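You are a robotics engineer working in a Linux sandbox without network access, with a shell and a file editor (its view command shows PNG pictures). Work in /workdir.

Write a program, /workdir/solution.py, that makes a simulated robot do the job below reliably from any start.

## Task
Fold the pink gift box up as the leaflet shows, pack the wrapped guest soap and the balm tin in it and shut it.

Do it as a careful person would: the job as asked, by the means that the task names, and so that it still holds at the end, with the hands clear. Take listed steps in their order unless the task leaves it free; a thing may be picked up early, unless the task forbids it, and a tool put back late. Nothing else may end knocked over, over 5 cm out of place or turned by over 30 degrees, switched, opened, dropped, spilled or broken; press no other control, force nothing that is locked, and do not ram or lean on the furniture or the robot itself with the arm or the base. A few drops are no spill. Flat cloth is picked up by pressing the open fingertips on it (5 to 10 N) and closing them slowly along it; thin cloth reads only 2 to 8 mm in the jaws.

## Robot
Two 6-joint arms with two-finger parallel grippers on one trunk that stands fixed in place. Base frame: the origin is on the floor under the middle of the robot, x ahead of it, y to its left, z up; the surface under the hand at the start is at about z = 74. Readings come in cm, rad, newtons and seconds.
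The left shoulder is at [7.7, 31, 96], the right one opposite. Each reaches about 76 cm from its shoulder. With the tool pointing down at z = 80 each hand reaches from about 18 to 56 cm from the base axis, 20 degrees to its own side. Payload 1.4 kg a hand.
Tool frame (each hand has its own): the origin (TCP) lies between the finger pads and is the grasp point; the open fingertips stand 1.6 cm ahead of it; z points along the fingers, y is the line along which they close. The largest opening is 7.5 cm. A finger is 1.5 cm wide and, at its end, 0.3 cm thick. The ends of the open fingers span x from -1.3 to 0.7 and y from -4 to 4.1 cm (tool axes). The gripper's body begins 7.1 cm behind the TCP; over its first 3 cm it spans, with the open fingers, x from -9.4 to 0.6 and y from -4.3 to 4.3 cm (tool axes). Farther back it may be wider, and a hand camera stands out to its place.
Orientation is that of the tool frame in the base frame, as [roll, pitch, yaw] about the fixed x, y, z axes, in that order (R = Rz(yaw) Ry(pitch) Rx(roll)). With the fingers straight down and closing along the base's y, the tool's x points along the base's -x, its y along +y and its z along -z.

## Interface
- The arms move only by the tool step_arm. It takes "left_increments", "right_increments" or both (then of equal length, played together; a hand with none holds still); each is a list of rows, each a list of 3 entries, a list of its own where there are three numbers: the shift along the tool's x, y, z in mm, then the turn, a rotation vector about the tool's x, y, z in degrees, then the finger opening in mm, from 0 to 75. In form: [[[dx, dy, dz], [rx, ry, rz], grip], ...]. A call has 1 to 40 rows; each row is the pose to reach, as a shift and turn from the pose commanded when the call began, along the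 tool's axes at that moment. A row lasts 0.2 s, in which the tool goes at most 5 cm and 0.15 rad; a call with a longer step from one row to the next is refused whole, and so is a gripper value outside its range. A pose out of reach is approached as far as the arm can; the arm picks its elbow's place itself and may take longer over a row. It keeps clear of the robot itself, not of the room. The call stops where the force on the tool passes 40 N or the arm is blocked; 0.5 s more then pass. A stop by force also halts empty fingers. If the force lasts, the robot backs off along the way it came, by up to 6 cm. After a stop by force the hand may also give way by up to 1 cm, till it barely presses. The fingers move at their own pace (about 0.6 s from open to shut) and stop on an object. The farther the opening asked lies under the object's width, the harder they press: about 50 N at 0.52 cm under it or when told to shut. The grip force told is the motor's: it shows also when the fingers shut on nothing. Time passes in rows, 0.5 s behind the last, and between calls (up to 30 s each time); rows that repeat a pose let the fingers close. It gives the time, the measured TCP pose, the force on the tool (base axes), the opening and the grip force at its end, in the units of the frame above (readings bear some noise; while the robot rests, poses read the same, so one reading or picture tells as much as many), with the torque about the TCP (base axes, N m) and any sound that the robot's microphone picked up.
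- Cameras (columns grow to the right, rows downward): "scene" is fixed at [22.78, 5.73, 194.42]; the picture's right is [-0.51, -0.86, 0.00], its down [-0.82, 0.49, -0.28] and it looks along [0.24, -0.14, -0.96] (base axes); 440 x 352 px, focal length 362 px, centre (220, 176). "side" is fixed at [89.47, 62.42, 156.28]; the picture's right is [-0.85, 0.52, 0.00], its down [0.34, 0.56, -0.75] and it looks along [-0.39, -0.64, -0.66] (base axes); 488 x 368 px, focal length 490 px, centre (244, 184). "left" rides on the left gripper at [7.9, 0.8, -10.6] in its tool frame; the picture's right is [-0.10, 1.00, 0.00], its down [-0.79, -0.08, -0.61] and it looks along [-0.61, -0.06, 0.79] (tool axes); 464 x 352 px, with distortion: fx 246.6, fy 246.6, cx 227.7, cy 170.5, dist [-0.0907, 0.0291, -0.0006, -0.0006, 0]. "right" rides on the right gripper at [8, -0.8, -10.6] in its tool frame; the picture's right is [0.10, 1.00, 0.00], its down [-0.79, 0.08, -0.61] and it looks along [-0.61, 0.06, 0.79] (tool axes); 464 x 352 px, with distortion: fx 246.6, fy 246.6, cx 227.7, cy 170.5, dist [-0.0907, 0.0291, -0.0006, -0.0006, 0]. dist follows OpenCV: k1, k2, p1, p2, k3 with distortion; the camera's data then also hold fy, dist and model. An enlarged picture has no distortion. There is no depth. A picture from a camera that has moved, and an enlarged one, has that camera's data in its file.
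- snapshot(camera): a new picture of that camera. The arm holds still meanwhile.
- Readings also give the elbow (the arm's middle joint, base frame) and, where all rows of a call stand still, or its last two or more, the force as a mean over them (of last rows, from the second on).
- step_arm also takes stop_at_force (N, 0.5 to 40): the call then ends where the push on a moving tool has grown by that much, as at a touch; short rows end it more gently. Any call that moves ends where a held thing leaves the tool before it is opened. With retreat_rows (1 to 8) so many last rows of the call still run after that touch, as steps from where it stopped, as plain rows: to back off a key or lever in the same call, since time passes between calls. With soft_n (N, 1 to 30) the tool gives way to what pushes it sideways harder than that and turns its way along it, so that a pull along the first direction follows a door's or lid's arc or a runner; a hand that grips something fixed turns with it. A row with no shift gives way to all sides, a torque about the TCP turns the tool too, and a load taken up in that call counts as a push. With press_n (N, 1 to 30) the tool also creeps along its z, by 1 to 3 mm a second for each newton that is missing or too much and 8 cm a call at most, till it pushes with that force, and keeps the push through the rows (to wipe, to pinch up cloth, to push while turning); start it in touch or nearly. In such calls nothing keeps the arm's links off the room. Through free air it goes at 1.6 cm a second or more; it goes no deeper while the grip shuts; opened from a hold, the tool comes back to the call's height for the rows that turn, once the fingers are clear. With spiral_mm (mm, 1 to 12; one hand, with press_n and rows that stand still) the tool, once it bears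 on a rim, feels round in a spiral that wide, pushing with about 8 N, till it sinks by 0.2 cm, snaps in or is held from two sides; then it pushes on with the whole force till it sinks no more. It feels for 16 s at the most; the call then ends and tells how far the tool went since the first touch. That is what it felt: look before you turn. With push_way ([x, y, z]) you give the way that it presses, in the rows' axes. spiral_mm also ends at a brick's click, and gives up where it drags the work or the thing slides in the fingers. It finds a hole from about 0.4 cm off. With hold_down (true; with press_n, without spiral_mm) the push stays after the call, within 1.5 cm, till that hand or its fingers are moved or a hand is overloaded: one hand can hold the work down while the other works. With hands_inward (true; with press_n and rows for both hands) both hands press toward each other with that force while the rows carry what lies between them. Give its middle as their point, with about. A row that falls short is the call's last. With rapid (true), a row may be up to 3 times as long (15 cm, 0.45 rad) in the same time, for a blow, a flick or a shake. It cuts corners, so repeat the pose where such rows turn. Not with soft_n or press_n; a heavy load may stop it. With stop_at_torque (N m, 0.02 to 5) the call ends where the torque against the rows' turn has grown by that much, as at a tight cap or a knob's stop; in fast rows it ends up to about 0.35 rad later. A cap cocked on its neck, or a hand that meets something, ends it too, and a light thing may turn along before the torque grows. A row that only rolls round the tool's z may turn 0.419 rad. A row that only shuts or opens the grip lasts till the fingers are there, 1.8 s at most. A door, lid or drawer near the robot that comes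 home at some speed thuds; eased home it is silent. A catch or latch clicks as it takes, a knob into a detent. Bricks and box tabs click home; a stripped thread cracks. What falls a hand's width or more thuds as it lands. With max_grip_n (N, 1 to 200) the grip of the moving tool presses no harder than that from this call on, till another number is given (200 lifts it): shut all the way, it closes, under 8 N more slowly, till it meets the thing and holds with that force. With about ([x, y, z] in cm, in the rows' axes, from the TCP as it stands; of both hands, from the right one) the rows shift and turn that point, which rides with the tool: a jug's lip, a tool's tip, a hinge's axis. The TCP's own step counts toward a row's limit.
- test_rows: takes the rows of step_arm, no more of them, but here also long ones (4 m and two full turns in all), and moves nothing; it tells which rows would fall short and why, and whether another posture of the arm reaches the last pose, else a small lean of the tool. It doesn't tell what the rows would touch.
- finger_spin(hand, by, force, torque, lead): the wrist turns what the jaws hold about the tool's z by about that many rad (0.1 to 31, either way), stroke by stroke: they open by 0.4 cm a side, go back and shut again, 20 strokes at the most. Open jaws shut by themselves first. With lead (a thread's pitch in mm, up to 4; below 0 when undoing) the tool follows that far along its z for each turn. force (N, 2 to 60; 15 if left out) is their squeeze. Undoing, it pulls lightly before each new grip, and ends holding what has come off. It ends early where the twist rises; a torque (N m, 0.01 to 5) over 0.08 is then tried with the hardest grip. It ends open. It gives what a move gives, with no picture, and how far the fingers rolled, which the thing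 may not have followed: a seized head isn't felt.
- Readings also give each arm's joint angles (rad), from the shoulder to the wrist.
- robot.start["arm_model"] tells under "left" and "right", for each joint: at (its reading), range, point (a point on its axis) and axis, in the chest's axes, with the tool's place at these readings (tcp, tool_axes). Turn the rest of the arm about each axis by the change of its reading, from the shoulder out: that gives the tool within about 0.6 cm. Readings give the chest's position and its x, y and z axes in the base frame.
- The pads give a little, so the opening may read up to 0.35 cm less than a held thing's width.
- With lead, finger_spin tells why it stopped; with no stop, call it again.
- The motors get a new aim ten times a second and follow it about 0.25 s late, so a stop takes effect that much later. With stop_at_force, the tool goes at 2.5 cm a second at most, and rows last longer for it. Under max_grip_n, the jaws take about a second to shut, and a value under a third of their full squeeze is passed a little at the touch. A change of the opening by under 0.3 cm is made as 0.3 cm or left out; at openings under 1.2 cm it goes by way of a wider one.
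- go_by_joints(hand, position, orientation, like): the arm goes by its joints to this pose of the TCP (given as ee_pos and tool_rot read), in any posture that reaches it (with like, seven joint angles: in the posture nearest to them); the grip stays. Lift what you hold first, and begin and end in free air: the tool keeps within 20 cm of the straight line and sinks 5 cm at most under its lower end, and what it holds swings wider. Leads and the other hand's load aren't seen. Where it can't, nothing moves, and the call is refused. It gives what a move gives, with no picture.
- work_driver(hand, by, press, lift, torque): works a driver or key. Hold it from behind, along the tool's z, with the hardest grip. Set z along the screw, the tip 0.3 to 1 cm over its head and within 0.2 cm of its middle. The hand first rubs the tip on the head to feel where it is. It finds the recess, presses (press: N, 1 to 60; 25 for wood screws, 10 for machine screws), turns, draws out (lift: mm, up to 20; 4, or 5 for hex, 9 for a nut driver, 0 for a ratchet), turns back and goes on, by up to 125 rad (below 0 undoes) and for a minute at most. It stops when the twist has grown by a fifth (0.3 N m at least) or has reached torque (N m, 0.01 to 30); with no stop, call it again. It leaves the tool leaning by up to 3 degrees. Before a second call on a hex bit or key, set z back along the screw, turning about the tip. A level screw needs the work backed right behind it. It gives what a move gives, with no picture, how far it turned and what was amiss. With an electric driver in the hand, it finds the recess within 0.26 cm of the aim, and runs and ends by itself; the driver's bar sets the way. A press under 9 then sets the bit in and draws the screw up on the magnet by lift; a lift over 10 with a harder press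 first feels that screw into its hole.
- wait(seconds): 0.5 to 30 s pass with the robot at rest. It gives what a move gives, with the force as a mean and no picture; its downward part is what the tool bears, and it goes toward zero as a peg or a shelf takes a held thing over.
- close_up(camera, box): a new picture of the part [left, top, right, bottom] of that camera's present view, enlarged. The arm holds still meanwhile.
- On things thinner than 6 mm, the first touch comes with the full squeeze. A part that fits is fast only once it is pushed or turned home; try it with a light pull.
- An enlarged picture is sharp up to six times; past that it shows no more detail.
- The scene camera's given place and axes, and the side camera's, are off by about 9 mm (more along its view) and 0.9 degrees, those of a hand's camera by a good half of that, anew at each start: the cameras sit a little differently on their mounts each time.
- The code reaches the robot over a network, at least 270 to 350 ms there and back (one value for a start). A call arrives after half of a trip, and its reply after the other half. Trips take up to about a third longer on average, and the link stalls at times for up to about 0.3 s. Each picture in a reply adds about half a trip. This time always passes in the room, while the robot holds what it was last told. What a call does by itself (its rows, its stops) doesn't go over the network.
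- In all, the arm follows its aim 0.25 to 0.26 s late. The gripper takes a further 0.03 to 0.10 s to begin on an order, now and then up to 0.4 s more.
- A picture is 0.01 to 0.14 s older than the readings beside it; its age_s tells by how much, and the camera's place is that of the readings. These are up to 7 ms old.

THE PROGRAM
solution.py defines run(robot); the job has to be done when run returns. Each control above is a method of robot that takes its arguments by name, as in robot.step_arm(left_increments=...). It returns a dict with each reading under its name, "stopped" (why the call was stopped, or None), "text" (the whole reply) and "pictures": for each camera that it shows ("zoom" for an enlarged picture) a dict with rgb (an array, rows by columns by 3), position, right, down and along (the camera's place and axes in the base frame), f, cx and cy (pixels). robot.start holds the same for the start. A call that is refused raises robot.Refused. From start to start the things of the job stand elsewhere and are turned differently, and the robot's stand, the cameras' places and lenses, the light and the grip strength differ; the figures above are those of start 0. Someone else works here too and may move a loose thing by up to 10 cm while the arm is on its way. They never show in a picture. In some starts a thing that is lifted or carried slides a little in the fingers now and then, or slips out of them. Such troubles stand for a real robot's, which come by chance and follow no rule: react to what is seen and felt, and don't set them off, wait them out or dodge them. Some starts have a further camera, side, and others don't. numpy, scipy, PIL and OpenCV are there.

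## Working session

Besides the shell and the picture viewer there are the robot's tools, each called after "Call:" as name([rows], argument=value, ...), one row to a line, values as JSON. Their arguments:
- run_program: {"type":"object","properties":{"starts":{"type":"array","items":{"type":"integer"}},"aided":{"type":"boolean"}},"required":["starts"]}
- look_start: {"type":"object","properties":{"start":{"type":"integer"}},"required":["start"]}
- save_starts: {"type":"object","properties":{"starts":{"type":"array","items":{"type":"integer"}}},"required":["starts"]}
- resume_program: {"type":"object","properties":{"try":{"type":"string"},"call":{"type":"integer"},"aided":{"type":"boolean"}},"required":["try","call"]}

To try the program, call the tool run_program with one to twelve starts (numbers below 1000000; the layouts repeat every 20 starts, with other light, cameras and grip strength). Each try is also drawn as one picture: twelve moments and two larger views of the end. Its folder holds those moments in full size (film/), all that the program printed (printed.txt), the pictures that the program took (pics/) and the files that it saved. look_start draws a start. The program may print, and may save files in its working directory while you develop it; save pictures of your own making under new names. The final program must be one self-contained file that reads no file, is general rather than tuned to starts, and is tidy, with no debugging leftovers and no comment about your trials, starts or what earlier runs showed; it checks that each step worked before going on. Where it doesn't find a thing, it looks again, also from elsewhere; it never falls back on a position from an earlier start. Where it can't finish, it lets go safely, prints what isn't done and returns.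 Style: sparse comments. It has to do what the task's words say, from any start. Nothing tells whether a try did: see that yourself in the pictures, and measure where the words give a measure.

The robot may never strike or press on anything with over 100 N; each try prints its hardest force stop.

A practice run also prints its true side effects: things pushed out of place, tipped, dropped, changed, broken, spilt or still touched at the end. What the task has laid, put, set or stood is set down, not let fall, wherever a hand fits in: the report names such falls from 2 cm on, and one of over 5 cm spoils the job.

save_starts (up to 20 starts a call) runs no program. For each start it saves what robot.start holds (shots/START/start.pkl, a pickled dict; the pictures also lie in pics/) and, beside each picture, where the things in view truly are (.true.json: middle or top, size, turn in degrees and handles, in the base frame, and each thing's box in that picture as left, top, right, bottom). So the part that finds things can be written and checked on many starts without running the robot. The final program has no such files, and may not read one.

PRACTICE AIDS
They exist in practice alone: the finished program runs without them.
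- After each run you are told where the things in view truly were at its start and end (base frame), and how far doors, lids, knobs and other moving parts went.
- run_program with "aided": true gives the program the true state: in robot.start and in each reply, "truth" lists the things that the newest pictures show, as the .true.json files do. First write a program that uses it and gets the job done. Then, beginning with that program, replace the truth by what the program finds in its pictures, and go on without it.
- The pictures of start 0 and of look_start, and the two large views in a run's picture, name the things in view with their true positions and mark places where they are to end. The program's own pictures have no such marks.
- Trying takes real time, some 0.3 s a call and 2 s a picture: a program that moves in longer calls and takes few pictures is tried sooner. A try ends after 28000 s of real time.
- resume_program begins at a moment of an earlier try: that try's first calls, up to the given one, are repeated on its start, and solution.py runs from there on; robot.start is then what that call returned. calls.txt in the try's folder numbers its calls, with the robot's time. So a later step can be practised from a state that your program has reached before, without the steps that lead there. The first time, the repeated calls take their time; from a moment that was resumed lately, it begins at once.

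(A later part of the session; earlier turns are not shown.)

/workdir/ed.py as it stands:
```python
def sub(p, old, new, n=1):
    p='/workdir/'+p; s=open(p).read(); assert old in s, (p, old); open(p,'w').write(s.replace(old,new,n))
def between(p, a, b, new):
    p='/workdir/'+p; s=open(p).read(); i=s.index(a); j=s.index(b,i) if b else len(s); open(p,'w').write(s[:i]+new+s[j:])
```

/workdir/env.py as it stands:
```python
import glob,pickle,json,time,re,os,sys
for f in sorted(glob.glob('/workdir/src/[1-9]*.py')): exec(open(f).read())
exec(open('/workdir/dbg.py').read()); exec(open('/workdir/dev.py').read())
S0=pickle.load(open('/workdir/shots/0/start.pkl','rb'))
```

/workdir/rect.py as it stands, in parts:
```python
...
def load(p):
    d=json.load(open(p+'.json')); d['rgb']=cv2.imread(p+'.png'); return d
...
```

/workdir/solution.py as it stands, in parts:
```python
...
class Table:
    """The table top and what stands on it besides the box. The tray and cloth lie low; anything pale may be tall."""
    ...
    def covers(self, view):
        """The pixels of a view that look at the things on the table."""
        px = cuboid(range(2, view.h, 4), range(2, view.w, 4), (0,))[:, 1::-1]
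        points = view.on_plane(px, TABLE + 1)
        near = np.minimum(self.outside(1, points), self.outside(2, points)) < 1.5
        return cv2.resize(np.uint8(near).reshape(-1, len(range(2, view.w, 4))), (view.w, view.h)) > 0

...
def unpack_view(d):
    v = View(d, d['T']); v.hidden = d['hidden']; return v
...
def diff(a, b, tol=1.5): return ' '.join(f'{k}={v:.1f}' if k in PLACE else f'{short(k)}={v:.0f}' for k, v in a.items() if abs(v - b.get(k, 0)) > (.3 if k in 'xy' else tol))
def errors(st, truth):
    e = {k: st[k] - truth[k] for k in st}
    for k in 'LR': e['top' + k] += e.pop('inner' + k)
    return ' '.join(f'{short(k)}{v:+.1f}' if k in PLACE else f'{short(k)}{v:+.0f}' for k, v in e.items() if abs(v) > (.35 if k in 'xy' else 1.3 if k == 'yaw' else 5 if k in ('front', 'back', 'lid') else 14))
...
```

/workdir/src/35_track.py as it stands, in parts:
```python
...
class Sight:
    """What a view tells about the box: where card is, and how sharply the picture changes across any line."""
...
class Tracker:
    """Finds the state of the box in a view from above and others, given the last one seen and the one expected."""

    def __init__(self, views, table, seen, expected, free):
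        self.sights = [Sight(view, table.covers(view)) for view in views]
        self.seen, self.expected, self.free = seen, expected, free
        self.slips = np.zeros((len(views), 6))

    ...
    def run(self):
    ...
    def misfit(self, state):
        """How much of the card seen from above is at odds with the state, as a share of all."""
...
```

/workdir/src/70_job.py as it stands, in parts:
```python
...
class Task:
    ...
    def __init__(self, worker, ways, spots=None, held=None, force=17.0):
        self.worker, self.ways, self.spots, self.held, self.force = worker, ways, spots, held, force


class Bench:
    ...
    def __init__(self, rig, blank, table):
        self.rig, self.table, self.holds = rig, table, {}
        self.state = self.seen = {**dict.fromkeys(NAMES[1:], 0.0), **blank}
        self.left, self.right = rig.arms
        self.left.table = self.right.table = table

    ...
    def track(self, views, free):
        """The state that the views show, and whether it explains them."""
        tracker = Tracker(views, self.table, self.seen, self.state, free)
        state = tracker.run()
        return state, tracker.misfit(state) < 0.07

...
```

Call:
run_program(starts=[5,12,13,17,2,4], aided=true)

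```text
start 5: the program crashed; ended at 9 s after 7 calls; force stops 0; side effects: none; picture: runs/084_start5/film.png
truly, at the start (base frame, cm): pink gift box middle [32.2, -15.2, 74.1], turned -122.0 degrees; wrapped guest soap middle [35.4, 25.9, 75.4], turned -94.0 degrees; pink gift box inside top [32.5, -15.4, 74.3], turned -122.0 degrees; balm tin middle [34.7, 16.5, 75.3], turned -94.0 degrees; pink gift box back wall middle [39.8, -20.1, 74.1], turned to -0.0 degrees (shut 90.0, open 0.0); pink gift box right back ear middle [33.8, -29.3, 74.1], turned to 0.0 degrees (shut 90.0, open 0.0); pink gift box right outer wall middle [25.6, -25.5, 74.1], turned to -0.0 degrees (shut 90.0, open 0.0); pink gift box front wall middle [24.5, -10.4, 74.1], turned to 0.0 degrees (shut 90.0, open 0.0); pink gift box left back ear middle [45.6, -10.7, 74.1], turned to 0.0 degrees (shut 90.0, open 0.0); pink gift box left outer wall middle [38.7, -4.9, 74.1], turned to -0.0 degrees (shut 90.0, open 0.0); pink gift box lid middle [47.3, -24.8, 74.1], turned to -0.0 degrees (shut 90.0, open 0.0); pink gift box right wall top middle [23.6, -28.7, 74.1], turned to 0.0 degrees (shut 90.0, open 0.0); pink gift box right front ear middle [18.7, -19.7, 74.1], turned to -0.0 degrees (shut 90.0, open 0.0); pink gift box right lid wing middle [41.8, -33.5, 74.1], turned to 0.0 degrees (shut 90.0, open 0.0); pink gift box left wall top middle [40.7, -1.7, 74.1], turned to 0.0 degrees (shut 90.0, open 0.0); pink gift box left front ear middle [30.5, -1.1, 74.1], turned to -0.0 degrees (shut 90.0, open 0.0)
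truly, at the end (base frame, cm): pink gift box middle [32.2, -15.2, 74.1], turned -122.0 degrees; wrapped guest soap middle [35.4, 25.9, 75.4], turned -94.0 degrees; pink gift box inside top [32.5, -15.4, 74.3], turned -122.0 degrees; balm tin middle [34.7, 16.5, 75.3], turned -94.0 degrees; pink gift box right outer wall middle [25.6, -25.5, 74.1], turned to -0.0 degrees (shut 90.0, open 0.0); pink gift box right wall top middle [23.6, -28.7, 74.1], turned to 0.0 degrees (shut 90.0, open 0.0); pink gift box right back ear middle [33.8, -29.3, 74.1], turned to 0.0 degrees (shut 90.0, open 0.0); pink gift box right front ear middle [18.7, -19.7, 74.1], turned to -0.0 degrees (shut 90.0, open 0.0); pink gift box right inner wall middle [21.6, -31.8, 74.1], turned to 0.0 degrees (shut 90.0, open 0.0); pink gift box back wall middle [39.8, -20.1, 74.1], turned to -0.0 degrees (shut 90.0, open 0.0); pink gift box front wall middle [24.5, -10.4, 74.1], turned to 0.0 degrees (shut 90.0, open 0.0); pink gift box right lid wing middle [41.8, -33.5, 74.1], turned to 0.0 degrees (shut 90.0, open 0.0); pink gift box lid middle [47.3, -24.8, 74.1], turned to -0.0 degrees (shut 90.0, open 0.0); pink gift box left outer wall middle [38.7, -4.9, 74.1], turned to -0.0 degrees (shut 90.0, open 0.0); pink gift box left back ear middle [45.6, -10.7, 74.1], turned to 0.0 degrees (shut 90.0, open 0.0); pink gift box left front ear middle [30.5, -1.1, 74.1], turned to -0.0 degrees (shut 90.0, open 0.0)
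truly, parts that move: pink gift box back wall turns from 90 (shut) to 0 (open) degrees: -0 at the start, -0 to -0 on the way, -0 at the end; pink gift box right back ear turns from 90 (shut) to 0 (open) degrees: 0 at the start, 0 to 0 on the way, 0 at the end; pink gift box right outer wall turns from 90 (shut) to 0 (open) degrees: -0 at the start, -0 to -0 on the way, -0 at the end; pink gift box front wall turns from 90 (shut) to 0 (open) degrees: 0 at the start, 0 to 0 on the way, 0 at the end; pink gift box left back ear turns from 90 (shut) to 0 (open) degrees: 0 at the start, 0 to 0 on the way, 0 at the end; pink gift box left outer wall turns from 90 (shut) to 0 (open) degrees: -0 at the start, -0 to -0 on the way, -0 at the end; pink gift box lid turns from 90 (shut) to 0 (open) degrees: -0 at the start, -0 to -0 on the way, -0 at the end; pink gift box right wall top turns from 90 (shut) to 0 (open) degrees: 0 at the start, 0 to 0 on the way, 0 at the end
Traceback (most recent call last):
  File "solution.py", line 2516, in run
    def run(robot): finish(fresh(robot))
                           ~~~~~^^^^^^^
  File "solution.py", line 2504, in fresh
    globals()['Table'] = Tab; blank, table = survey(rig); globals()['Table'] = T0
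                                             ~~~~~~^^^^^
  File "solution.py", line 2343, in survey
    blank = Calibration(rig).run()
  File "solution.py", line 1043, in run
    if good < 3 and self.has_moved(centre):
                    ~~~~~~~~~~~~~~^^^^^^^^
  File "solution.py", line 1056, in has_moved
    state = Tracker([self.rig.look_down(centre, 70)], self.blank, self.blank, []).run()
            ~~~~~~~^^^^^^^^^^^^^^^^^^^^^^^^^^^^^^^^^^^^^^^^^^^^^^^^^^^^^^^^^^^^^^
TypeError: Tracker.__init__() missing 1 required positional argument: 'free'

start 12: the program crashed; ended at 11 s after 7 calls; force stops 0; side effects: none; picture: runs/084_start12/film.png
truly, at the start (base frame, cm): pink gift box middle [24.0, -5.3, 74.1], turned -121.0 degrees; wrapped guest soap middle [25.5, 30.8, 75.4], turned 6.0 degrees; pink gift box inside top [24.4, -5.5, 74.3], turned -121.0 degrees; balm tin middle [34.9, 31.8, 75.3], turned 6.0 degrees; pink gift box left outer wall middle [30.3, 5.2, 74.1], turned to -0.0 degrees (shut 90.0, open 0.0); pink gift box back wall middle [31.8, -10.0, 74.1], turned to -0.0 degrees (shut 90.0, open 0.0); pink gift box left back ear middle [37.3, -0.5, 74.1], turned to 0.0 degrees (shut 90.0, open 0.0); pink gift box front wall middle [16.3, -0.6, 74.1], turned to 0.0 degrees (shut 90.0, open 0.0); pink gift box left wall top middle [32.3, 8.4, 74.1], turned to 0.0 degrees (shut 90.0, open 0.0); pink gift box left front ear middle [22.1, 8.7, 74.1], turned to -0.0 degrees (shut 90.0, open 0.0); pink gift box left inner wall middle [34.2, 11.6, 74.1], turned to 0.0 degrees (shut 90.0, open 0.0); pink gift box right outer wall middle [17.7, -15.8, 74.1], turned to -0.0 degrees (shut 90.0, open 0.0); bamboo tray middle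 [29.7, 31.3, 74.6], turned 6.0 degrees; pink gift box right back ear middle [26.0, -19.3, 74.1], turned to 0.0 degrees (shut 90.0, open 0.0); pink gift box lid middle [39.4, -14.5, 74.1], turned to -0.0 degrees (shut 90.0, open 0.0); pink gift box left lid wing middle [44.6, -5.8, 74.1], turned to 0.0 degrees (shut 90.0, open 0.0)
truly, at the end (base frame, cm): pink gift box middle [24.0, -5.3, 74.1], turned -121.0 degrees; wrapped guest soap middle [25.5, 30.8, 75.4], turned 6.0 degrees; pink gift box inside top [24.4, -5.5, 74.3], turned -121.0 degrees; balm tin middle [34.9, 31.8, 75.3], turned 6.0 degrees; pink gift box right outer wall middle [17.7, -15.8, 74.1], turned to -0.0 degrees (shut 90.0, open 0.0); pink gift box right wall top middle [15.8, -19.0, 74.1], turned to -0.0 degrees (shut 90.0, open 0.0); pink gift box right back ear middle [26.0, -19.3, 74.1], turned to 0.0 degrees (shut 90.0, open 0.0); pink gift box back wall middle [31.8, -10.0, 74.1], turned to -0.0 degrees (shut 90.0, open 0.0); pink gift box front wall middle [16.3, -0.6, 74.1], turned to 0.0 degrees (shut 90.0, open 0.0); pink gift box right inner wall middle [13.9, -22.1, 74.1], turned to 0.0 degrees (shut 90.0, open 0.0); pink gift box right lid wing middle [34.1, -23.3, 74.1], turned to 0.0 degrees (shut 90.0, open 0.0); pink gift box lid middle [39.4, -14.5, 74.1], turned to -0.0 degrees (shut 90.0, open 0.0); pink gift box left outer wall middle [30.3, 5.2, 74.1], turned to -0.0 degrees (shut 90.0, open 0.0); pink gift box left back ear middle [37.3, -0.5, 74.1], turned to 0.0 degrees (shut 90.0, open 0.0); pink gift box left front ear middle [22.1, 8.7, 74.1], turned to -0.0 degrees (shut 90.0, open 0.0); pink gift box left wall top middle [32.3, 8.4, 74.1], turned to 0.0 degrees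 (shut 90.0, open 0.0)
truly, parts that move: pink gift box left outer wall turns from 90 (shut) to 0 (open) degrees: -0 at the start, -0 to -0 on the way, -0 at the end; pink gift box back wall turns from 90 (shut) to 0 (open) degrees: -0 at the start, -0 to -0 on the way, -0 at the end; pink gift box left back ear turns from 90 (shut) to 0 (open) degrees: 0 at the start, 0 to 0 on the way, 0 at the end; pink gift box front wall turns from 90 (shut) to 0 (open) degrees: 0 at the start, 0 to 0 on the way, 0 at the end; pink gift box left wall top turns from 90 (shut) to 0 (open) degrees: 0 at the start, 0 to 0 on the way, 0 at the end; pink gift box left front ear turns from 90 (shut) to 0 (open) degrees: -0 at the start, -0 to -0 on the way, -0 at the end; pink gift box left inner wall turns from 90 (shut) to 0 (open) degrees: 0 at the start, 0 to 0 on the way, 0 at the end; pink gift box right outer wall turns from 90 (shut) to 0 (open) degrees: -0 at the start, -0 to -0 on the way, -0 at the end
Traceback (most recent call last):
  File "solution.py", line 2516, in run
    def run(robot): finish(fresh(robot))
                           ~~~~~^^^^^^^
  File "solution.py", line 2504, in fresh
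    globals()['Table'] = Tab; blank, table = survey(rig); globals()['Table'] = T0
                                             ~~~~~~^^^^^
  File "solution.py", line 2343, in survey
    blank = Calibration(rig).run()
  File "solution.py", line 1043, in run
    if good < 3 and self.has_moved(centre):
                    ~~~~~~~~~~~~~~^^^^^^^^
  File "solution.py", line 1056, in has_moved
    state = Tracker([self.rig.look_down(centre, 70)], self.blank, self.blank, []).run()
            ~~~~~~~^^^^^^^^^^^^^^^^^^^^^^^^^^^^^^^^^^^^^^^^^^^^^^^^^^^^^^^^^^^^^^
TypeError: Tracker.__init__() missing 1 required positional argument: 'free'

start 13: the program crashed; ended at 8 s after 7 calls; force stops 0; side effects: none; picture: runs/084_start13/film.png
truly, at the start (base frame, cm): pink gift box middle [33.6, -28.9, 74.1], turned -63.0 degrees; wrapped guest soap middle [36.8, 8.2, 75.4], turned -23.0 degrees; pink gift box inside top [34.0, -28.7, 74.3], turned -63.0 degrees; balm tin middle [45.5, 4.5, 75.3], turned -23.0 degrees; pink gift box front wall middle [25.6, -32.9, 74.1], turned to 0.0 degrees (shut 90.0, open 0.0); pink gift box left front ear middle [20.7, -23.0, 74.1], turned to -0.0 degrees (shut 90.0, open 0.0); pink gift box left outer wall middle [28.1, -17.9, 74.1], turned to -0.0 degrees (shut 90.0, open 0.0); pink gift box left wall top middle [26.5, -14.6, 74.1], turned to -0.0 degrees (shut 90.0, open 0.0); pink gift box back wall middle [41.7, -24.8, 74.1], turned to -0.0 degrees (shut 90.0, open 0.0); pink gift box right front ear middle [30.6, -42.7, 74.1], turned to -0.0 degrees (shut 90.0, open 0.0); pink gift box left back ear middle [36.7, -15.0, 74.1], turned to 0.0 degrees (shut 90.0, open 0.0); pink gift box right outer wall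 middle [39.1, -39.8, 74.1], turned to -0.0 degrees (shut 90.0, open 0.0); pink gift box left inner wall middle [24.8, -11.3, 74.1], turned to 0.0 degrees (shut 90.0, open 0.0); pink gift box right back ear middle [46.5, -34.7, 74.1], turned to 0.0 degrees (shut 90.0, open 0.0); pink gift box right wall top middle [40.8, -43.2, 74.1], turned to 0.0 degrees (shut 90.0, open 0.0); pink gift box lid middle [49.7, -20.8, 74.1], turned to -0.0 degrees (shut 90.0, open 0.0)
truly, at the end (base frame, cm): pink gift box middle [33.6, -28.9, 74.1], turned -63.0 degrees; wrapped guest soap middle [36.8, 8.2, 75.4], turned -23.0 degrees; pink gift box inside top [34.0, -28.7, 74.3], turned -63.0 degrees; balm tin middle [45.5, 4.5, 75.3], turned -23.0 degrees; pink gift box front wall middle [25.6, -32.9, 74.1], turned to 0.0 degrees (shut 90.0, open 0.0); pink gift box left front ear middle [20.7, -23.0, 74.1], turned to -0.0 degrees (shut 90.0, open 0.0); pink gift box right front ear middle [30.6, -42.7, 74.1], turned to -0.0 degrees (shut 90.0, open 0.0); pink gift box left outer wall middle [28.1, -17.9, 74.1], turned to -0.0 degrees (shut 90.0, open 0.0); pink gift box right outer wall middle [39.1, -39.8, 74.1], turned to -0.0 degrees (shut 90.0, open 0.0); pink gift box back wall middle [41.7, -24.8, 74.1], turned to -0.0 degrees (shut 90.0, open 0.0); pink gift box left wall top middle [26.5, -14.6, 74.1], turned to -0.0 degrees (shut 90.0, open 0.0); pink gift box right wall top middle [40.8, -43.2, 74.1], turned to 0.0 degrees (shut 90.0, open 0.0); pink gift box left back ear middle [36.7, -15.0, 74.1], turned to 0.0 degrees (shut 90.0, open 0.0); pink gift box right back ear middle [46.5, -34.7, 74.1], turned to 0.0 degrees (shut 90.0, open 0.0); pink gift box left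 inner wall middle [24.8, -11.3, 74.1], turned to 0.0 degrees (shut 90.0, open 0.0); pink gift box right inner wall middle [42.5, -46.4, 74.1], turned to 0.0 degrees (shut 90.0, open 0.0)
truly, parts that move: pink gift box front wall turns from 90 (shut) to 0 (open) degrees: 0 at the start, 0 to 0 on the way, 0 at the end; pink gift box left front ear turns from 90 (shut) to 0 (open) degrees: -0 at the start, -0 to -0 on the way, -0 at the end; pink gift box left outer wall turns from 90 (shut) to 0 (open) degrees: -0 at the start, -0 to -0 on the way, -0 at the end; pink gift box left wall top turns from 90 (shut) to 0 (open) degrees: -0 at the start, -0 to -0 on the way, -0 at the end; pink gift box back wall turns from 90 (shut) to 0 (open) degrees: -0 at the start, -0 to -0 on the way, -0 at the end; pink gift box right front ear turns from 90 (shut) to 0 (open) degrees: -0 at the start, -0 to -0 on the way, -0 at the end; pink gift box left back ear turns from 90 (shut) to 0 (open) degrees: 0 at the start, 0 to 0 on the way, 0 at the end; pink gift box right outer wall turns from 90 (shut) to 0 (open) degrees: -0 at the start, -0 to -0 on the way, -0 at the end
Traceback (most recent call last):
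  File "solution.py", line 2516, in run
    def run(robot): finish(fresh(robot))
                           ~~~~~^^^^^^^
  File "solution.py", line 2504, in fresh
    globals()['Table'] = Tab; blank, table = survey(rig); globals()['Table'] = T0
                                             ~~~~~~^^^^^
  File "solution.py", line 2343, in survey
    blank = Calibration(rig).run()
  File "solution.py", line 1043, in run
    if good < 3 and self.has_moved(centre):
                    ~~~~~~~~~~~~~~^^^^^^^^
  File "solution.py", line 1056, in has_moved
    state = Tracker([self.rig.look_down(centre, 70)], self.blank, self.blank, []).run()
            ~~~~~~~^^^^^^^^^^^^^^^^^^^^^^^^^^^^^^^^^^^^^^^^^^^^^^^^^^^^^^^^^^^^^^
TypeError: Tracker.__init__() missing 1 required positional argument: 'free'

start 17: the program crashed; ended at 10 s after 7 calls; force stops 0; side effects: none; picture: runs/084_start17/film.png
truly, at the start (base frame, cm): pink gift box middle [27.7, -22.4, 74.1], turned -54.0 degrees; wrapped guest soap middle [33.1, 11.9, 75.4], turned 133.0 degrees; pink gift box inside top [28.0, -22.1, 74.3], turned -54.0 degrees; balm tin middle [26.7, 18.8, 75.3], turned 133.0 degrees; bamboo tray middle [30.2, 15.0, 74.6], turned 133.0 degrees; pink gift box left lid wing middle [36.2, -3.6, 74.1], turned to 0.0 degrees (shut 90.0, open 0.0); pink gift box left back ear middle [28.5, -8.2, 74.1], turned to 0.0 degrees (shut 90.0, open 0.0); pink gift box right outer wall middle [34.9, -32.3, 74.1], turned to -0.0 degrees (shut 90.0, open 0.0); pink gift box front wall middle [20.4, -27.7, 74.1], turned to 0.0 degrees (shut 90.0, open 0.0); pink gift box right front ear middle [27.0, -36.5, 74.1], turned to -0.0 degrees (shut 90.0, open 0.0); pink gift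 box back wall middle [35.0, -17.1, 74.1], turned to -0.0 degrees (shut 90.0, open 0.0); pink gift box right wall top middle [37.1, -35.3, 74.1], turned to 0.0 degrees (shut 90.0, open 0.0); pink gift box right back ear middle [41.4, -26.0, 74.1], turned to 0.0 degrees (shut 90.0, open 0.0); pink gift box left inner wall middle [16.2, -6.5, 74.1], turned to 0.0 degrees (shut 90.0, open 0.0); pink gift box left wall top middle [18.3, -9.5, 74.1], turned to 0.0 degrees (shut 90.0, open 0.0); pink gift box right inner wall middle [39.3, -38.3, 74.1], turned to 0.0 degrees (shut 90.0, open 0.0)
truly, at the end (base frame, cm): pink gift box middle [27.7, -22.4, 74.1], turned -54.0 degrees; wrapped guest soap middle [33.1, 11.9, 75.4], turned 133.0 degrees; pink gift box inside top [28.0, -22.1, 74.3], turned -54.0 degrees; balm tin middle [26.7, 18.8, 75.3], turned 133.0 degrees; pink gift box front wall middle [20.4, -27.7, 74.1], turned to 0.0 degrees (shut 90.0, open 0.0); pink gift box right outer wall middle [34.9, -32.3, 74.1], turned to -0.0 degrees (shut 90.0, open 0.0); pink gift box back wall middle [35.0, -17.1, 74.1], turned to -0.0 degrees (shut 90.0, open 0.0); pink gift box right front ear middle [27.0, -36.5, 74.1], turned to -0.0 degrees (shut 90.0, open 0.0); pink gift box left outer wall middle [20.5, -12.5, 74.1], turned to -0.0 degrees (shut 90.0, open 0.0); pink gift box right back ear middle [41.4, -26.0, 74.1], turned to 0.0 degrees (shut 90.0, open 0.0); pink gift box left front ear middle [14.0, -18.7, 74.1], turned to -0.0 degrees (shut 90.0, open 0.0); pink gift box right wall top middle [37.1, -35.3, 74.1], turned to 0.0 degrees (shut 90.0, open 0.0); pink gift box left back ear middle [28.5, -8.2, 74.1], turned to 0.0 degrees (shut 90.0, open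 0.0); pink gift box left wall top middle [18.3, -9.5, 74.1], turned to 0.0 degrees (shut 90.0, open 0.0); pink gift box right inner wall middle [39.3, -38.3, 74.1], turned to 0.0 degrees (shut 90.0, open 0.0); pink gift box lid middle [42.2, -11.8, 74.1], turned to -0.0 degrees (shut 90.0, open 0.0)
truly, parts that move: pink gift box left lid wing turns from 90 (shut) to 0 (open) degrees: 0 at the start, 0 to 0 on the way, 0 at the end; pink gift box left back ear turns from 90 (shut) to 0 (open) degrees: 0 at the start, 0 to 0 on the way, 0 at the end; pink gift box right outer wall turns from 90 (shut) to 0 (open) degrees: -0 at the start, -0 to -0 on the way, -0 at the end; pink gift box front wall turns from 90 (shut) to 0 (open) degrees: 0 at the start, 0 to 0 on the way, 0 at the end; pink gift box right front ear turns from 90 (shut) to 0 (open) degrees: -0 at the start, -0 to -0 on the way, -0 at the end; pink gift box back wall turns from 90 (shut) to 0 (open) degrees: -0 at the start, -0 to -0 on the way, -0 at the end; pink gift box right wall top turns from 90 (shut) to 0 (open) degrees: 0 at the start, 0 to 0 on the way, 0 at the end; pink gift box right back ear turns from 90 (shut) to 0 (open) degrees: 0 at the start, 0 to 0 on the way, 0 at the end
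Traceback (most recent call last):
  File "solution.py", line 2516, in run
    def run(robot): finish(fresh(robot))
                           ~~~~~^^^^^^^
  File "solution.py", line 2504, in fresh
    globals()['Table'] = Tab; blank, table = survey(rig); globals()['Table'] = T0
                                             ~~~~~~^^^^^
  File "solution.py", line 2343, in survey
    blank = Calibration(rig).run()
  File "solution.py", line 1043, in run
    if good < 3 and self.has_moved(centre):
                    ~~~~~~~~~~~~~~^^^^^^^^
  File "solution.py", line 1056, in has_moved
    state = Tracker([self.rig.look_down(centre, 70)], self.blank, self.blank, []).run()
            ~~~~~~~^^^^^^^^^^^^^^^^^^^^^^^^^^^^^^^^^^^^^^^^^^^^^^^^^^^^^^^^^^^^^^
TypeError: Tracker.__init__() missing 1 required positional argument: 'free'

start 2: the program crashed; ended at 10 s after 7 calls; force stops 0; side effects: none; picture: runs/084_start2/film.png
truly, at the start (base frame, cm): pink gift box middle [27.4, -5.3, 74.1], turned -94.0 degrees; wrapped guest soap middle [41.5, 20.9, 75.4], turned 155.0 degrees; pink gift box inside top [27.8, -5.4, 74.3], turned -94.0 degrees; balm tin middle [33.0, 24.9, 75.3], turned 155.0 degrees; pink gift box front wall middle [18.4, -4.8, 74.1], turned to 0.0 degrees (shut 90.0, open 0.0); pink gift box back wall middle [36.4, -5.9, 74.1], turned to -0.0 degrees (shut 90.0, open 0.0); pink gift box left outer wall middle [28.1, 6.9, 74.1], turned to -0.0 degrees (shut 90.0, open 0.0); pink gift box left front ear middle [19.2, 6.2, 74.1], turned to -0.0 degrees (shut 90.0, open 0.0); pink gift box right outer wall middle [26.6, -17.6, 74.1], turned to -0.0 degrees (shut 90.0, open 0.0); pink gift box left back ear middle [37.0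, 5.1, 74.1], turned to 0.0 degrees (shut 90.0, open 0.0); pink gift box right front ear middle [17.8, -15.8, 74.1], turned to -0.0 degrees (shut 90.0, open 0.0); pink gift box left wall top middle [28.4, 10.6, 74.1], turned to 0.0 degrees (shut 90.0, open 0.0); pink gift box right back ear middle [35.6, -16.9, 74.1], turned to 0.0 degrees (shut 90.0, open 0.0); pink gift box right wall top middle [26.4, -21.3, 74.1], turned to 0.0 degrees (shut 90.0, open 0.0); bamboo tray middle [37.7, 22.7, 74.6], turned 155.0 degrees; pink gift box lid middle [45.3, -6.5, 74.1], turned to -0.0 degrees (shut 90.0, open 0.0)
truly, at the end (base frame, cm): pink gift box middle [27.4, -5.3, 74.1], turned -94.0 degrees; wrapped guest soap middle [41.5, 20.9, 75.4], turned 155.0 degrees; pink gift box inside top [27.8, -5.4, 74.3], turned -94.0 degrees; balm tin middle [33.0, 24.9, 75.3], turned 155.0 degrees; pink gift box right front ear middle [17.8, -15.8, 74.1], turned to -0.0 degrees (shut 90.0, open 0.0); pink gift box right outer wall middle [26.6, -17.6, 74.1], turned to -0.0 degrees (shut 90.0, open 0.0); pink gift box front wall middle [18.4, -4.8, 74.1], turned to 0.0 degrees (shut 90.0, open 0.0); pink gift box right wall top middle [26.4, -21.3, 74.1], turned to 0.0 degrees (shut 90.0, open 0.0); pink gift box right inner wall middle [26.1, -25.0, 74.1], turned to 0.0 degrees (shut 90.0, open 0.0); pink gift box right back ear middle [35.6, -16.9, 74.1], turned to 0.0 degrees (shut 90.0, open 0.0); pink gift box back wall middle [36.4, -5.9, 74.1], turned to -0.0 degrees (shut 90.0, open 0.0); pink gift box left front ear middle [19.2, 6.2, 74.1], turned to -0.0 degrees (shut 90.0, open 0.0); pink gift box left outer wall middle [28.1, 6.9, 74.1], turned to -0.0 degrees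 (shut 90.0, open 0.0); pink gift box left back ear middle [37.0, 5.1, 74.1], turned to 0.0 degrees (shut 90.0, open 0.0); pink gift box right lid wing middle [44.6, -16.7, 74.1], turned to 0.0 degrees (shut 90.0, open 0.0); pink gift box lid middle [45.3, -6.5, 74.1], turned to -0.0 degrees (shut 90.0, open 0.0)
truly, parts that move: pink gift box front wall turns from 90 (shut) to 0 (open) degrees: 0 at the start, 0 to 0 on the way, 0 at the end; pink gift box back wall turns from 90 (shut) to 0 (open) degrees: -0 at the start, -0 to -0 on the way, -0 at the end; pink gift box left outer wall turns from 90 (shut) to 0 (open) degrees: -0 at the start, -0 to -0 on the way, -0 at the end; pink gift box left front ear turns from 90 (shut) to 0 (open) degrees: -0 at the start, -0 to -0 on the way, -0 at the end; pink gift box right outer wall turns from 90 (shut) to 0 (open) degrees: -0 at the start, -0 to -0 on the way, -0 at the end; pink gift box left back ear turns from 90 (shut) to 0 (open) degrees: 0 at the start, 0 to 0 on the way, 0 at the end; pink gift box right front ear turns from 90 (shut) to 0 (open) degrees: -0 at the start, -0 to -0 on the way, -0 at the end; pink gift box left wall top turns from 90 (shut) to 0 (open) degrees: 0 at the start, 0 to 0 on the way, 0 at the end
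Traceback (most recent call last):
  File "solution.py", line 2516, in run
    def run(robot): finish(fresh(robot))
                           ~~~~~^^^^^^^
  File "solution.py", line 2504, in fresh
    globals()['Table'] = Tab; blank, table = survey(rig); globals()['Table'] = T0
                                             ~~~~~~^^^^^
  File "solution.py", line 2343, in survey
    blank = Calibration(rig).run()
  File "solution.py", line 1043, in run
    if good < 3 and self.has_moved(centre):
                    ~~~~~~~~~~~~~~^^^^^^^^
  File "solution.py", line 1056, in has_moved
    state = Tracker([self.rig.look_down(centre, 70)], self.blank, self.blank, []).run()
            ~~~~~~~^^^^^^^^^^^^^^^^^^^^^^^^^^^^^^^^^^^^^^^^^^^^^^^^^^^^^^^^^^^^^^
TypeError: Tracker.__init__() missing 1 required positional argument: 'free'

start 4: the program crashed; ended at 10 s after 7 calls; force stops 0; side effects: none; picture: runs/084_start4/film.png
truly, at the start (base frame, cm): pink gift box middle [32.2, -17.3, 74.1], turned -93.0 degrees; wrapped guest soap middle [43.8, 26.1, 75.4], turned -95.0 degrees; pink gift box inside top [32.6, -17.4, 74.3], turned -93.0 degrees; balm tin middle [43.0, 16.8, 75.3], turned -95.0 degrees; pink gift box back wall middle [41.2, -17.8, 74.1], turned to -0.0 degrees (shut 90.0, open 0.0); pink gift box left inner wall middle [33.1, 2.3, 74.1], turned to 0.0 degrees (shut 90.0, open 0.0); pink gift box left wall top middle [32.9, -1.4, 74.1], turned to 0.0 degrees (shut 90.0, open 0.0); pink gift box left back ear middle [41.6, -6.8, 74.1], turned to 0.0 degrees (shut 90.0, open 0.0); pink gift box left outer wall middle [32.7, -5.1, 74.1], turned to -0.0 degrees (shut 90.0, open 0.0); pink gift box front wall middle [23.1,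 -16.9, 74.1], turned to -0.0 degrees (shut 90.0, open 0.0); pink gift box right back ear middle [40.5, -28.8, 74.1], turned to 0.0 degrees (shut 90.0, open 0.0); pink gift box right outer wall middle [31.6, -29.6, 74.1], turned to -0.0 degrees (shut 90.0, open 0.0); pink gift box lid middle [50.1, -18.2, 74.1], turned to -0.0 degrees (shut 90.0, open 0.0); pink gift box left front ear middle [23.8, -5.9, 74.1], turned to -0.0 degrees (shut 90.0, open 0.0); pink gift box left lid wing middle [50.6, -8.0, 74.1], turned to 0.0 degrees (shut 90.0, open 0.0); bamboo tray middle [43.4, 22.0, 74.6], turned -95.0 degrees
truly, at the end (base frame, cm): pink gift box middle [32.2, -17.3, 74.1], turned -93.0 degrees; wrapped guest soap middle [43.8, 26.1, 75.4], turned -95.0 degrees; pink gift box inside top [32.6, -17.4, 74.3], turned -93.0 degrees; balm tin middle [43.0, 16.8, 75.3], turned -95.0 degrees; pink gift box front wall middle [23.1, -16.9, 74.1], turned to -0.0 degrees (shut 90.0, open 0.0); pink gift box right front ear middle [22.7, -27.9, 74.1], turned to -0.0 degrees (shut 90.0, open 0.0); pink gift box right outer wall middle [31.6, -29.6, 74.1], turned to -0.0 degrees (shut 90.0, open 0.0); pink gift box right wall top middle [31.4, -33.3, 74.1], turned to 0.0 degrees (shut 90.0, open 0.0); pink gift box back wall middle [41.2, -17.8, 74.1], turned to -0.0 degrees (shut 90.0, open 0.0); pink gift box left front ear middle [23.8, -5.9, 74.1], turned to -0.0 degrees (shut 90.0, open 0.0); pink gift box right back ear middle [40.5, -28.8, 74.1], turned to 0.0 degrees (shut 90.0, open 0.0); pink gift box left outer wall middle [32.7, -5.1, 74.1], turned to -0.0 degrees (shut 90.0, open 0.0); pink gift box right inner wall middle [31.2, -37.0, 74.1], turned to 0.0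 degrees (shut 90.0, open 0.0); pink gift box left back ear middle [41.6, -6.8, 74.1], turned to 0.0 degrees (shut 90.0, open 0.0); pink gift box left wall top middle [32.9, -1.4, 74.1], turned to 0.0 degrees (shut 90.0, open 0.0); pink gift box lid middle [50.1, -18.2, 74.1], turned to -0.0 degrees (shut 90.0, open 0.0)
truly, parts that move: pink gift box back wall turns from 90 (shut) to 0 (open) degrees: -0 at the start, -0 to -0 on the way, -0 at the end; pink gift box left inner wall turns from 90 (shut) to 0 (open) degrees: 0 at the start, 0 to 0 on the way, 0 at the end; pink gift box left wall top turns from 90 (shut) to 0 (open) degrees: 0 at the start, 0 to 0 on the way, 0 at the end; pink gift box left back ear turns from 90 (shut) to 0 (open) degrees: 0 at the start, 0 to 0 on the way, 0 at the end; pink gift box left outer wall turns from 90 (shut) to 0 (open) degrees: -0 at the start, -0 to -0 on the way, -0 at the end; pink gift box front wall turns from 90 (shut) to 0 (open) degrees: -0 at the start, -0 to -0 on the way, -0 at the end; pink gift box right back ear turns from 90 (shut) to 0 (open) degrees: 0 at the start, 0 to 0 on the way, 0 at the end; pink gift box right outer wall turns from 90 (shut) to 0 (open) degrees: -0 at the start, -0 to -0 on the way, -0 at the end
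Traceback (most recent call last):
  File "solution.py", line 2516, in run
    def run(robot): finish(fresh(robot))
                           ~~~~~^^^^^^^
  File "solution.py", line 2504, in fresh
    globals()['Table'] = Tab; blank, table = survey(rig); globals()['Table'] = T0
                                             ~~~~~~^^^^^
  File "solution.py", line 2343, in survey
    blank = Calibration(rig).run()
  File "solution.py", line 1043, in run
    if good < 3 and self.has_moved(centre):
                    ~~~~~~~~~~~~~~^^^^^^^^
  File "solution.py", line 1056, in has_moved
    state = Tracker([self.rig.look_down(centre, 70)], self.blank, self.blank, []).run()
            ~~~~~~~^^^^^^^^^^^^^^^^^^^^^^^^^^^^^^^^^^^^^^^^^^^^^^^^^^^^^^^^^^^^^^
TypeError: Tracker.__init__() missing 1 required positional argument: 'free'
```

```bash
cd /workdir; export OMP_NUM_THREADS=1; python - <<'EOF'
from ed import *
sub('src/35_track.py',"def __init__(self, views, table, seen, expected, free):","def __init__(self, views, seen, expected, free, table=None):")
sub('src/35_track.py',"Sight(view, table.covers(view))","Sight(view, table.covers(view) if table else False)")
sub('src/70_job.py',"Tracker(views, self.table, self.seen, self.state, free)","Tracker(views, self.seen, self.state, free, self.table)")
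EOF
cat > lint.py <<'EOF'
# static check of solution.py: undefined names, call signatures of own functions/classes/methods
import ast,inspect,builtins,sys
src=open('/workdir/solution.py').read(); G={'__name__':'x'}; exec(src,G); tree=ast.parse(src)
own={n.name for n in tree.body if isinstance(n,(ast.FunctionDef,ast.ClassDef))}
meth={}
for c in tree.body:
    if isinstance(c,ast.ClassDef):
        for k,v in vars(G[c.name]).items():
            if inspect.isfunction(v): meth.setdefault(k,[]).append(v)
attrs={n.attr for n in ast.walk(tree) if isinstance(n,ast.Attribute) and isinstance(n.ctx,ast.Store)}
def fits(f,n,extra=0):
    try: inspect.signature(f).bind(*[0]*(len(n.args)+extra),**{k.arg:0 for k in n.keywords}); return True
    except TypeError: return False
for top in tree.body:
    local={n.id for n in ast.walk(top) if isinstance(n,ast.Name) and isinstance(n.ctx,ast.Store)}|{n.arg for n in ast.walk(top) if isinstance(n,ast.arg)}|{n.name for n in ast.walk(top) if n is not top and isinstance(n,(ast.FunctionDef,ast.ExceptHandler,ast.ClassDef))}
    for n in ast.walk(top):
        if isinstance(n,ast.Name) and n.id not in local and n.id not in G and not hasattr(builtins,n.id): print('undefined',n.id,n.lineno)
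        if isinstance(n,ast.Call) and not any(isinstance(a,ast.Starred) for a in n.args) and all(k.arg for k in n.keywords):
            f=n.func
            if isinstance(f,ast.Name) and f.id in own and f.id not in local and not issubclass(G[f.id] if inspect.isclass(G[f.id]) else int,Exception) and not fits(G[f.id],n): print('bad call',f.id,n.lineno)
            if isinstance(f,ast.Attribute) and ast.unparse(f.value) in ('self','self.rig','rig','arm','worker','self.table','gift','view','job'):
                if f.attr in meth and not any(fits(m,n,1) for m in meth[f.attr]): print('bad call',f.attr,n.lineno)
                if f.attr not in meth and f.attr not in attrs and f.attr not in('across',): print('no method',f.attr,n.lineno)
used={n.id for n in ast.walk(tree) if isinstance(n,ast.Name) and isinstance(n.ctx,ast.Load)}|{n.attr for n in ast.walk(tree) if isinstance(n,ast.Attribute)}
if len(sys.argv)>1: print('unused',[k for k in list(own)+list(meth)+[k for k in G if k.isupper()] if k not in used and not k.startswith('__')])
EOF
cat mk.sh; echo 'python /workdir/lint.py' >> mk.sh; ./mk.sh full; python - <<'EOF'
exec(open('/workdir/env.py').read())
r=pickle.load(open('runs/083_start17/obs_0203.pkl','rb')); d=pickle.load(open('runs/083_start17/table.pkl','rb')); T=Table([unpack_view(v) for v in d['views']],d['blank'])
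for tb in T,None:
    t=Tracker([unpack_view(v) for v in r['views']],r['seen'],r['expected'],r['free'],tb); st=t.run(); print(t.misfit(st),errors(st,r['truth']),diff(st,{}))
EOF
```

```text
#!/bin/bash
# mk.sh [experiment]: build solution.py
if [ -z "$1" ]; then cat src/*.py > solution.py; else (echo "import os; os.environ['OMP_NUM_THREADS']=os.environ['OPENBLAS_NUM_THREADS']='1'"; cat src/[1-9]*.py dev.py ex/$1.py) > solution.py; fi
python -m py_compile solution.py
0.005043627376809402  back=88 lid=-6 beL=-18 beR=-14 wR=2 x=35.8 y=-10.4 yaw=-101.1
0.28377939104995126  back=88 lid=-6 beL=-18 beR=-14 wR=2 x=35.8 y=-10.4 yaw=-101.1
```

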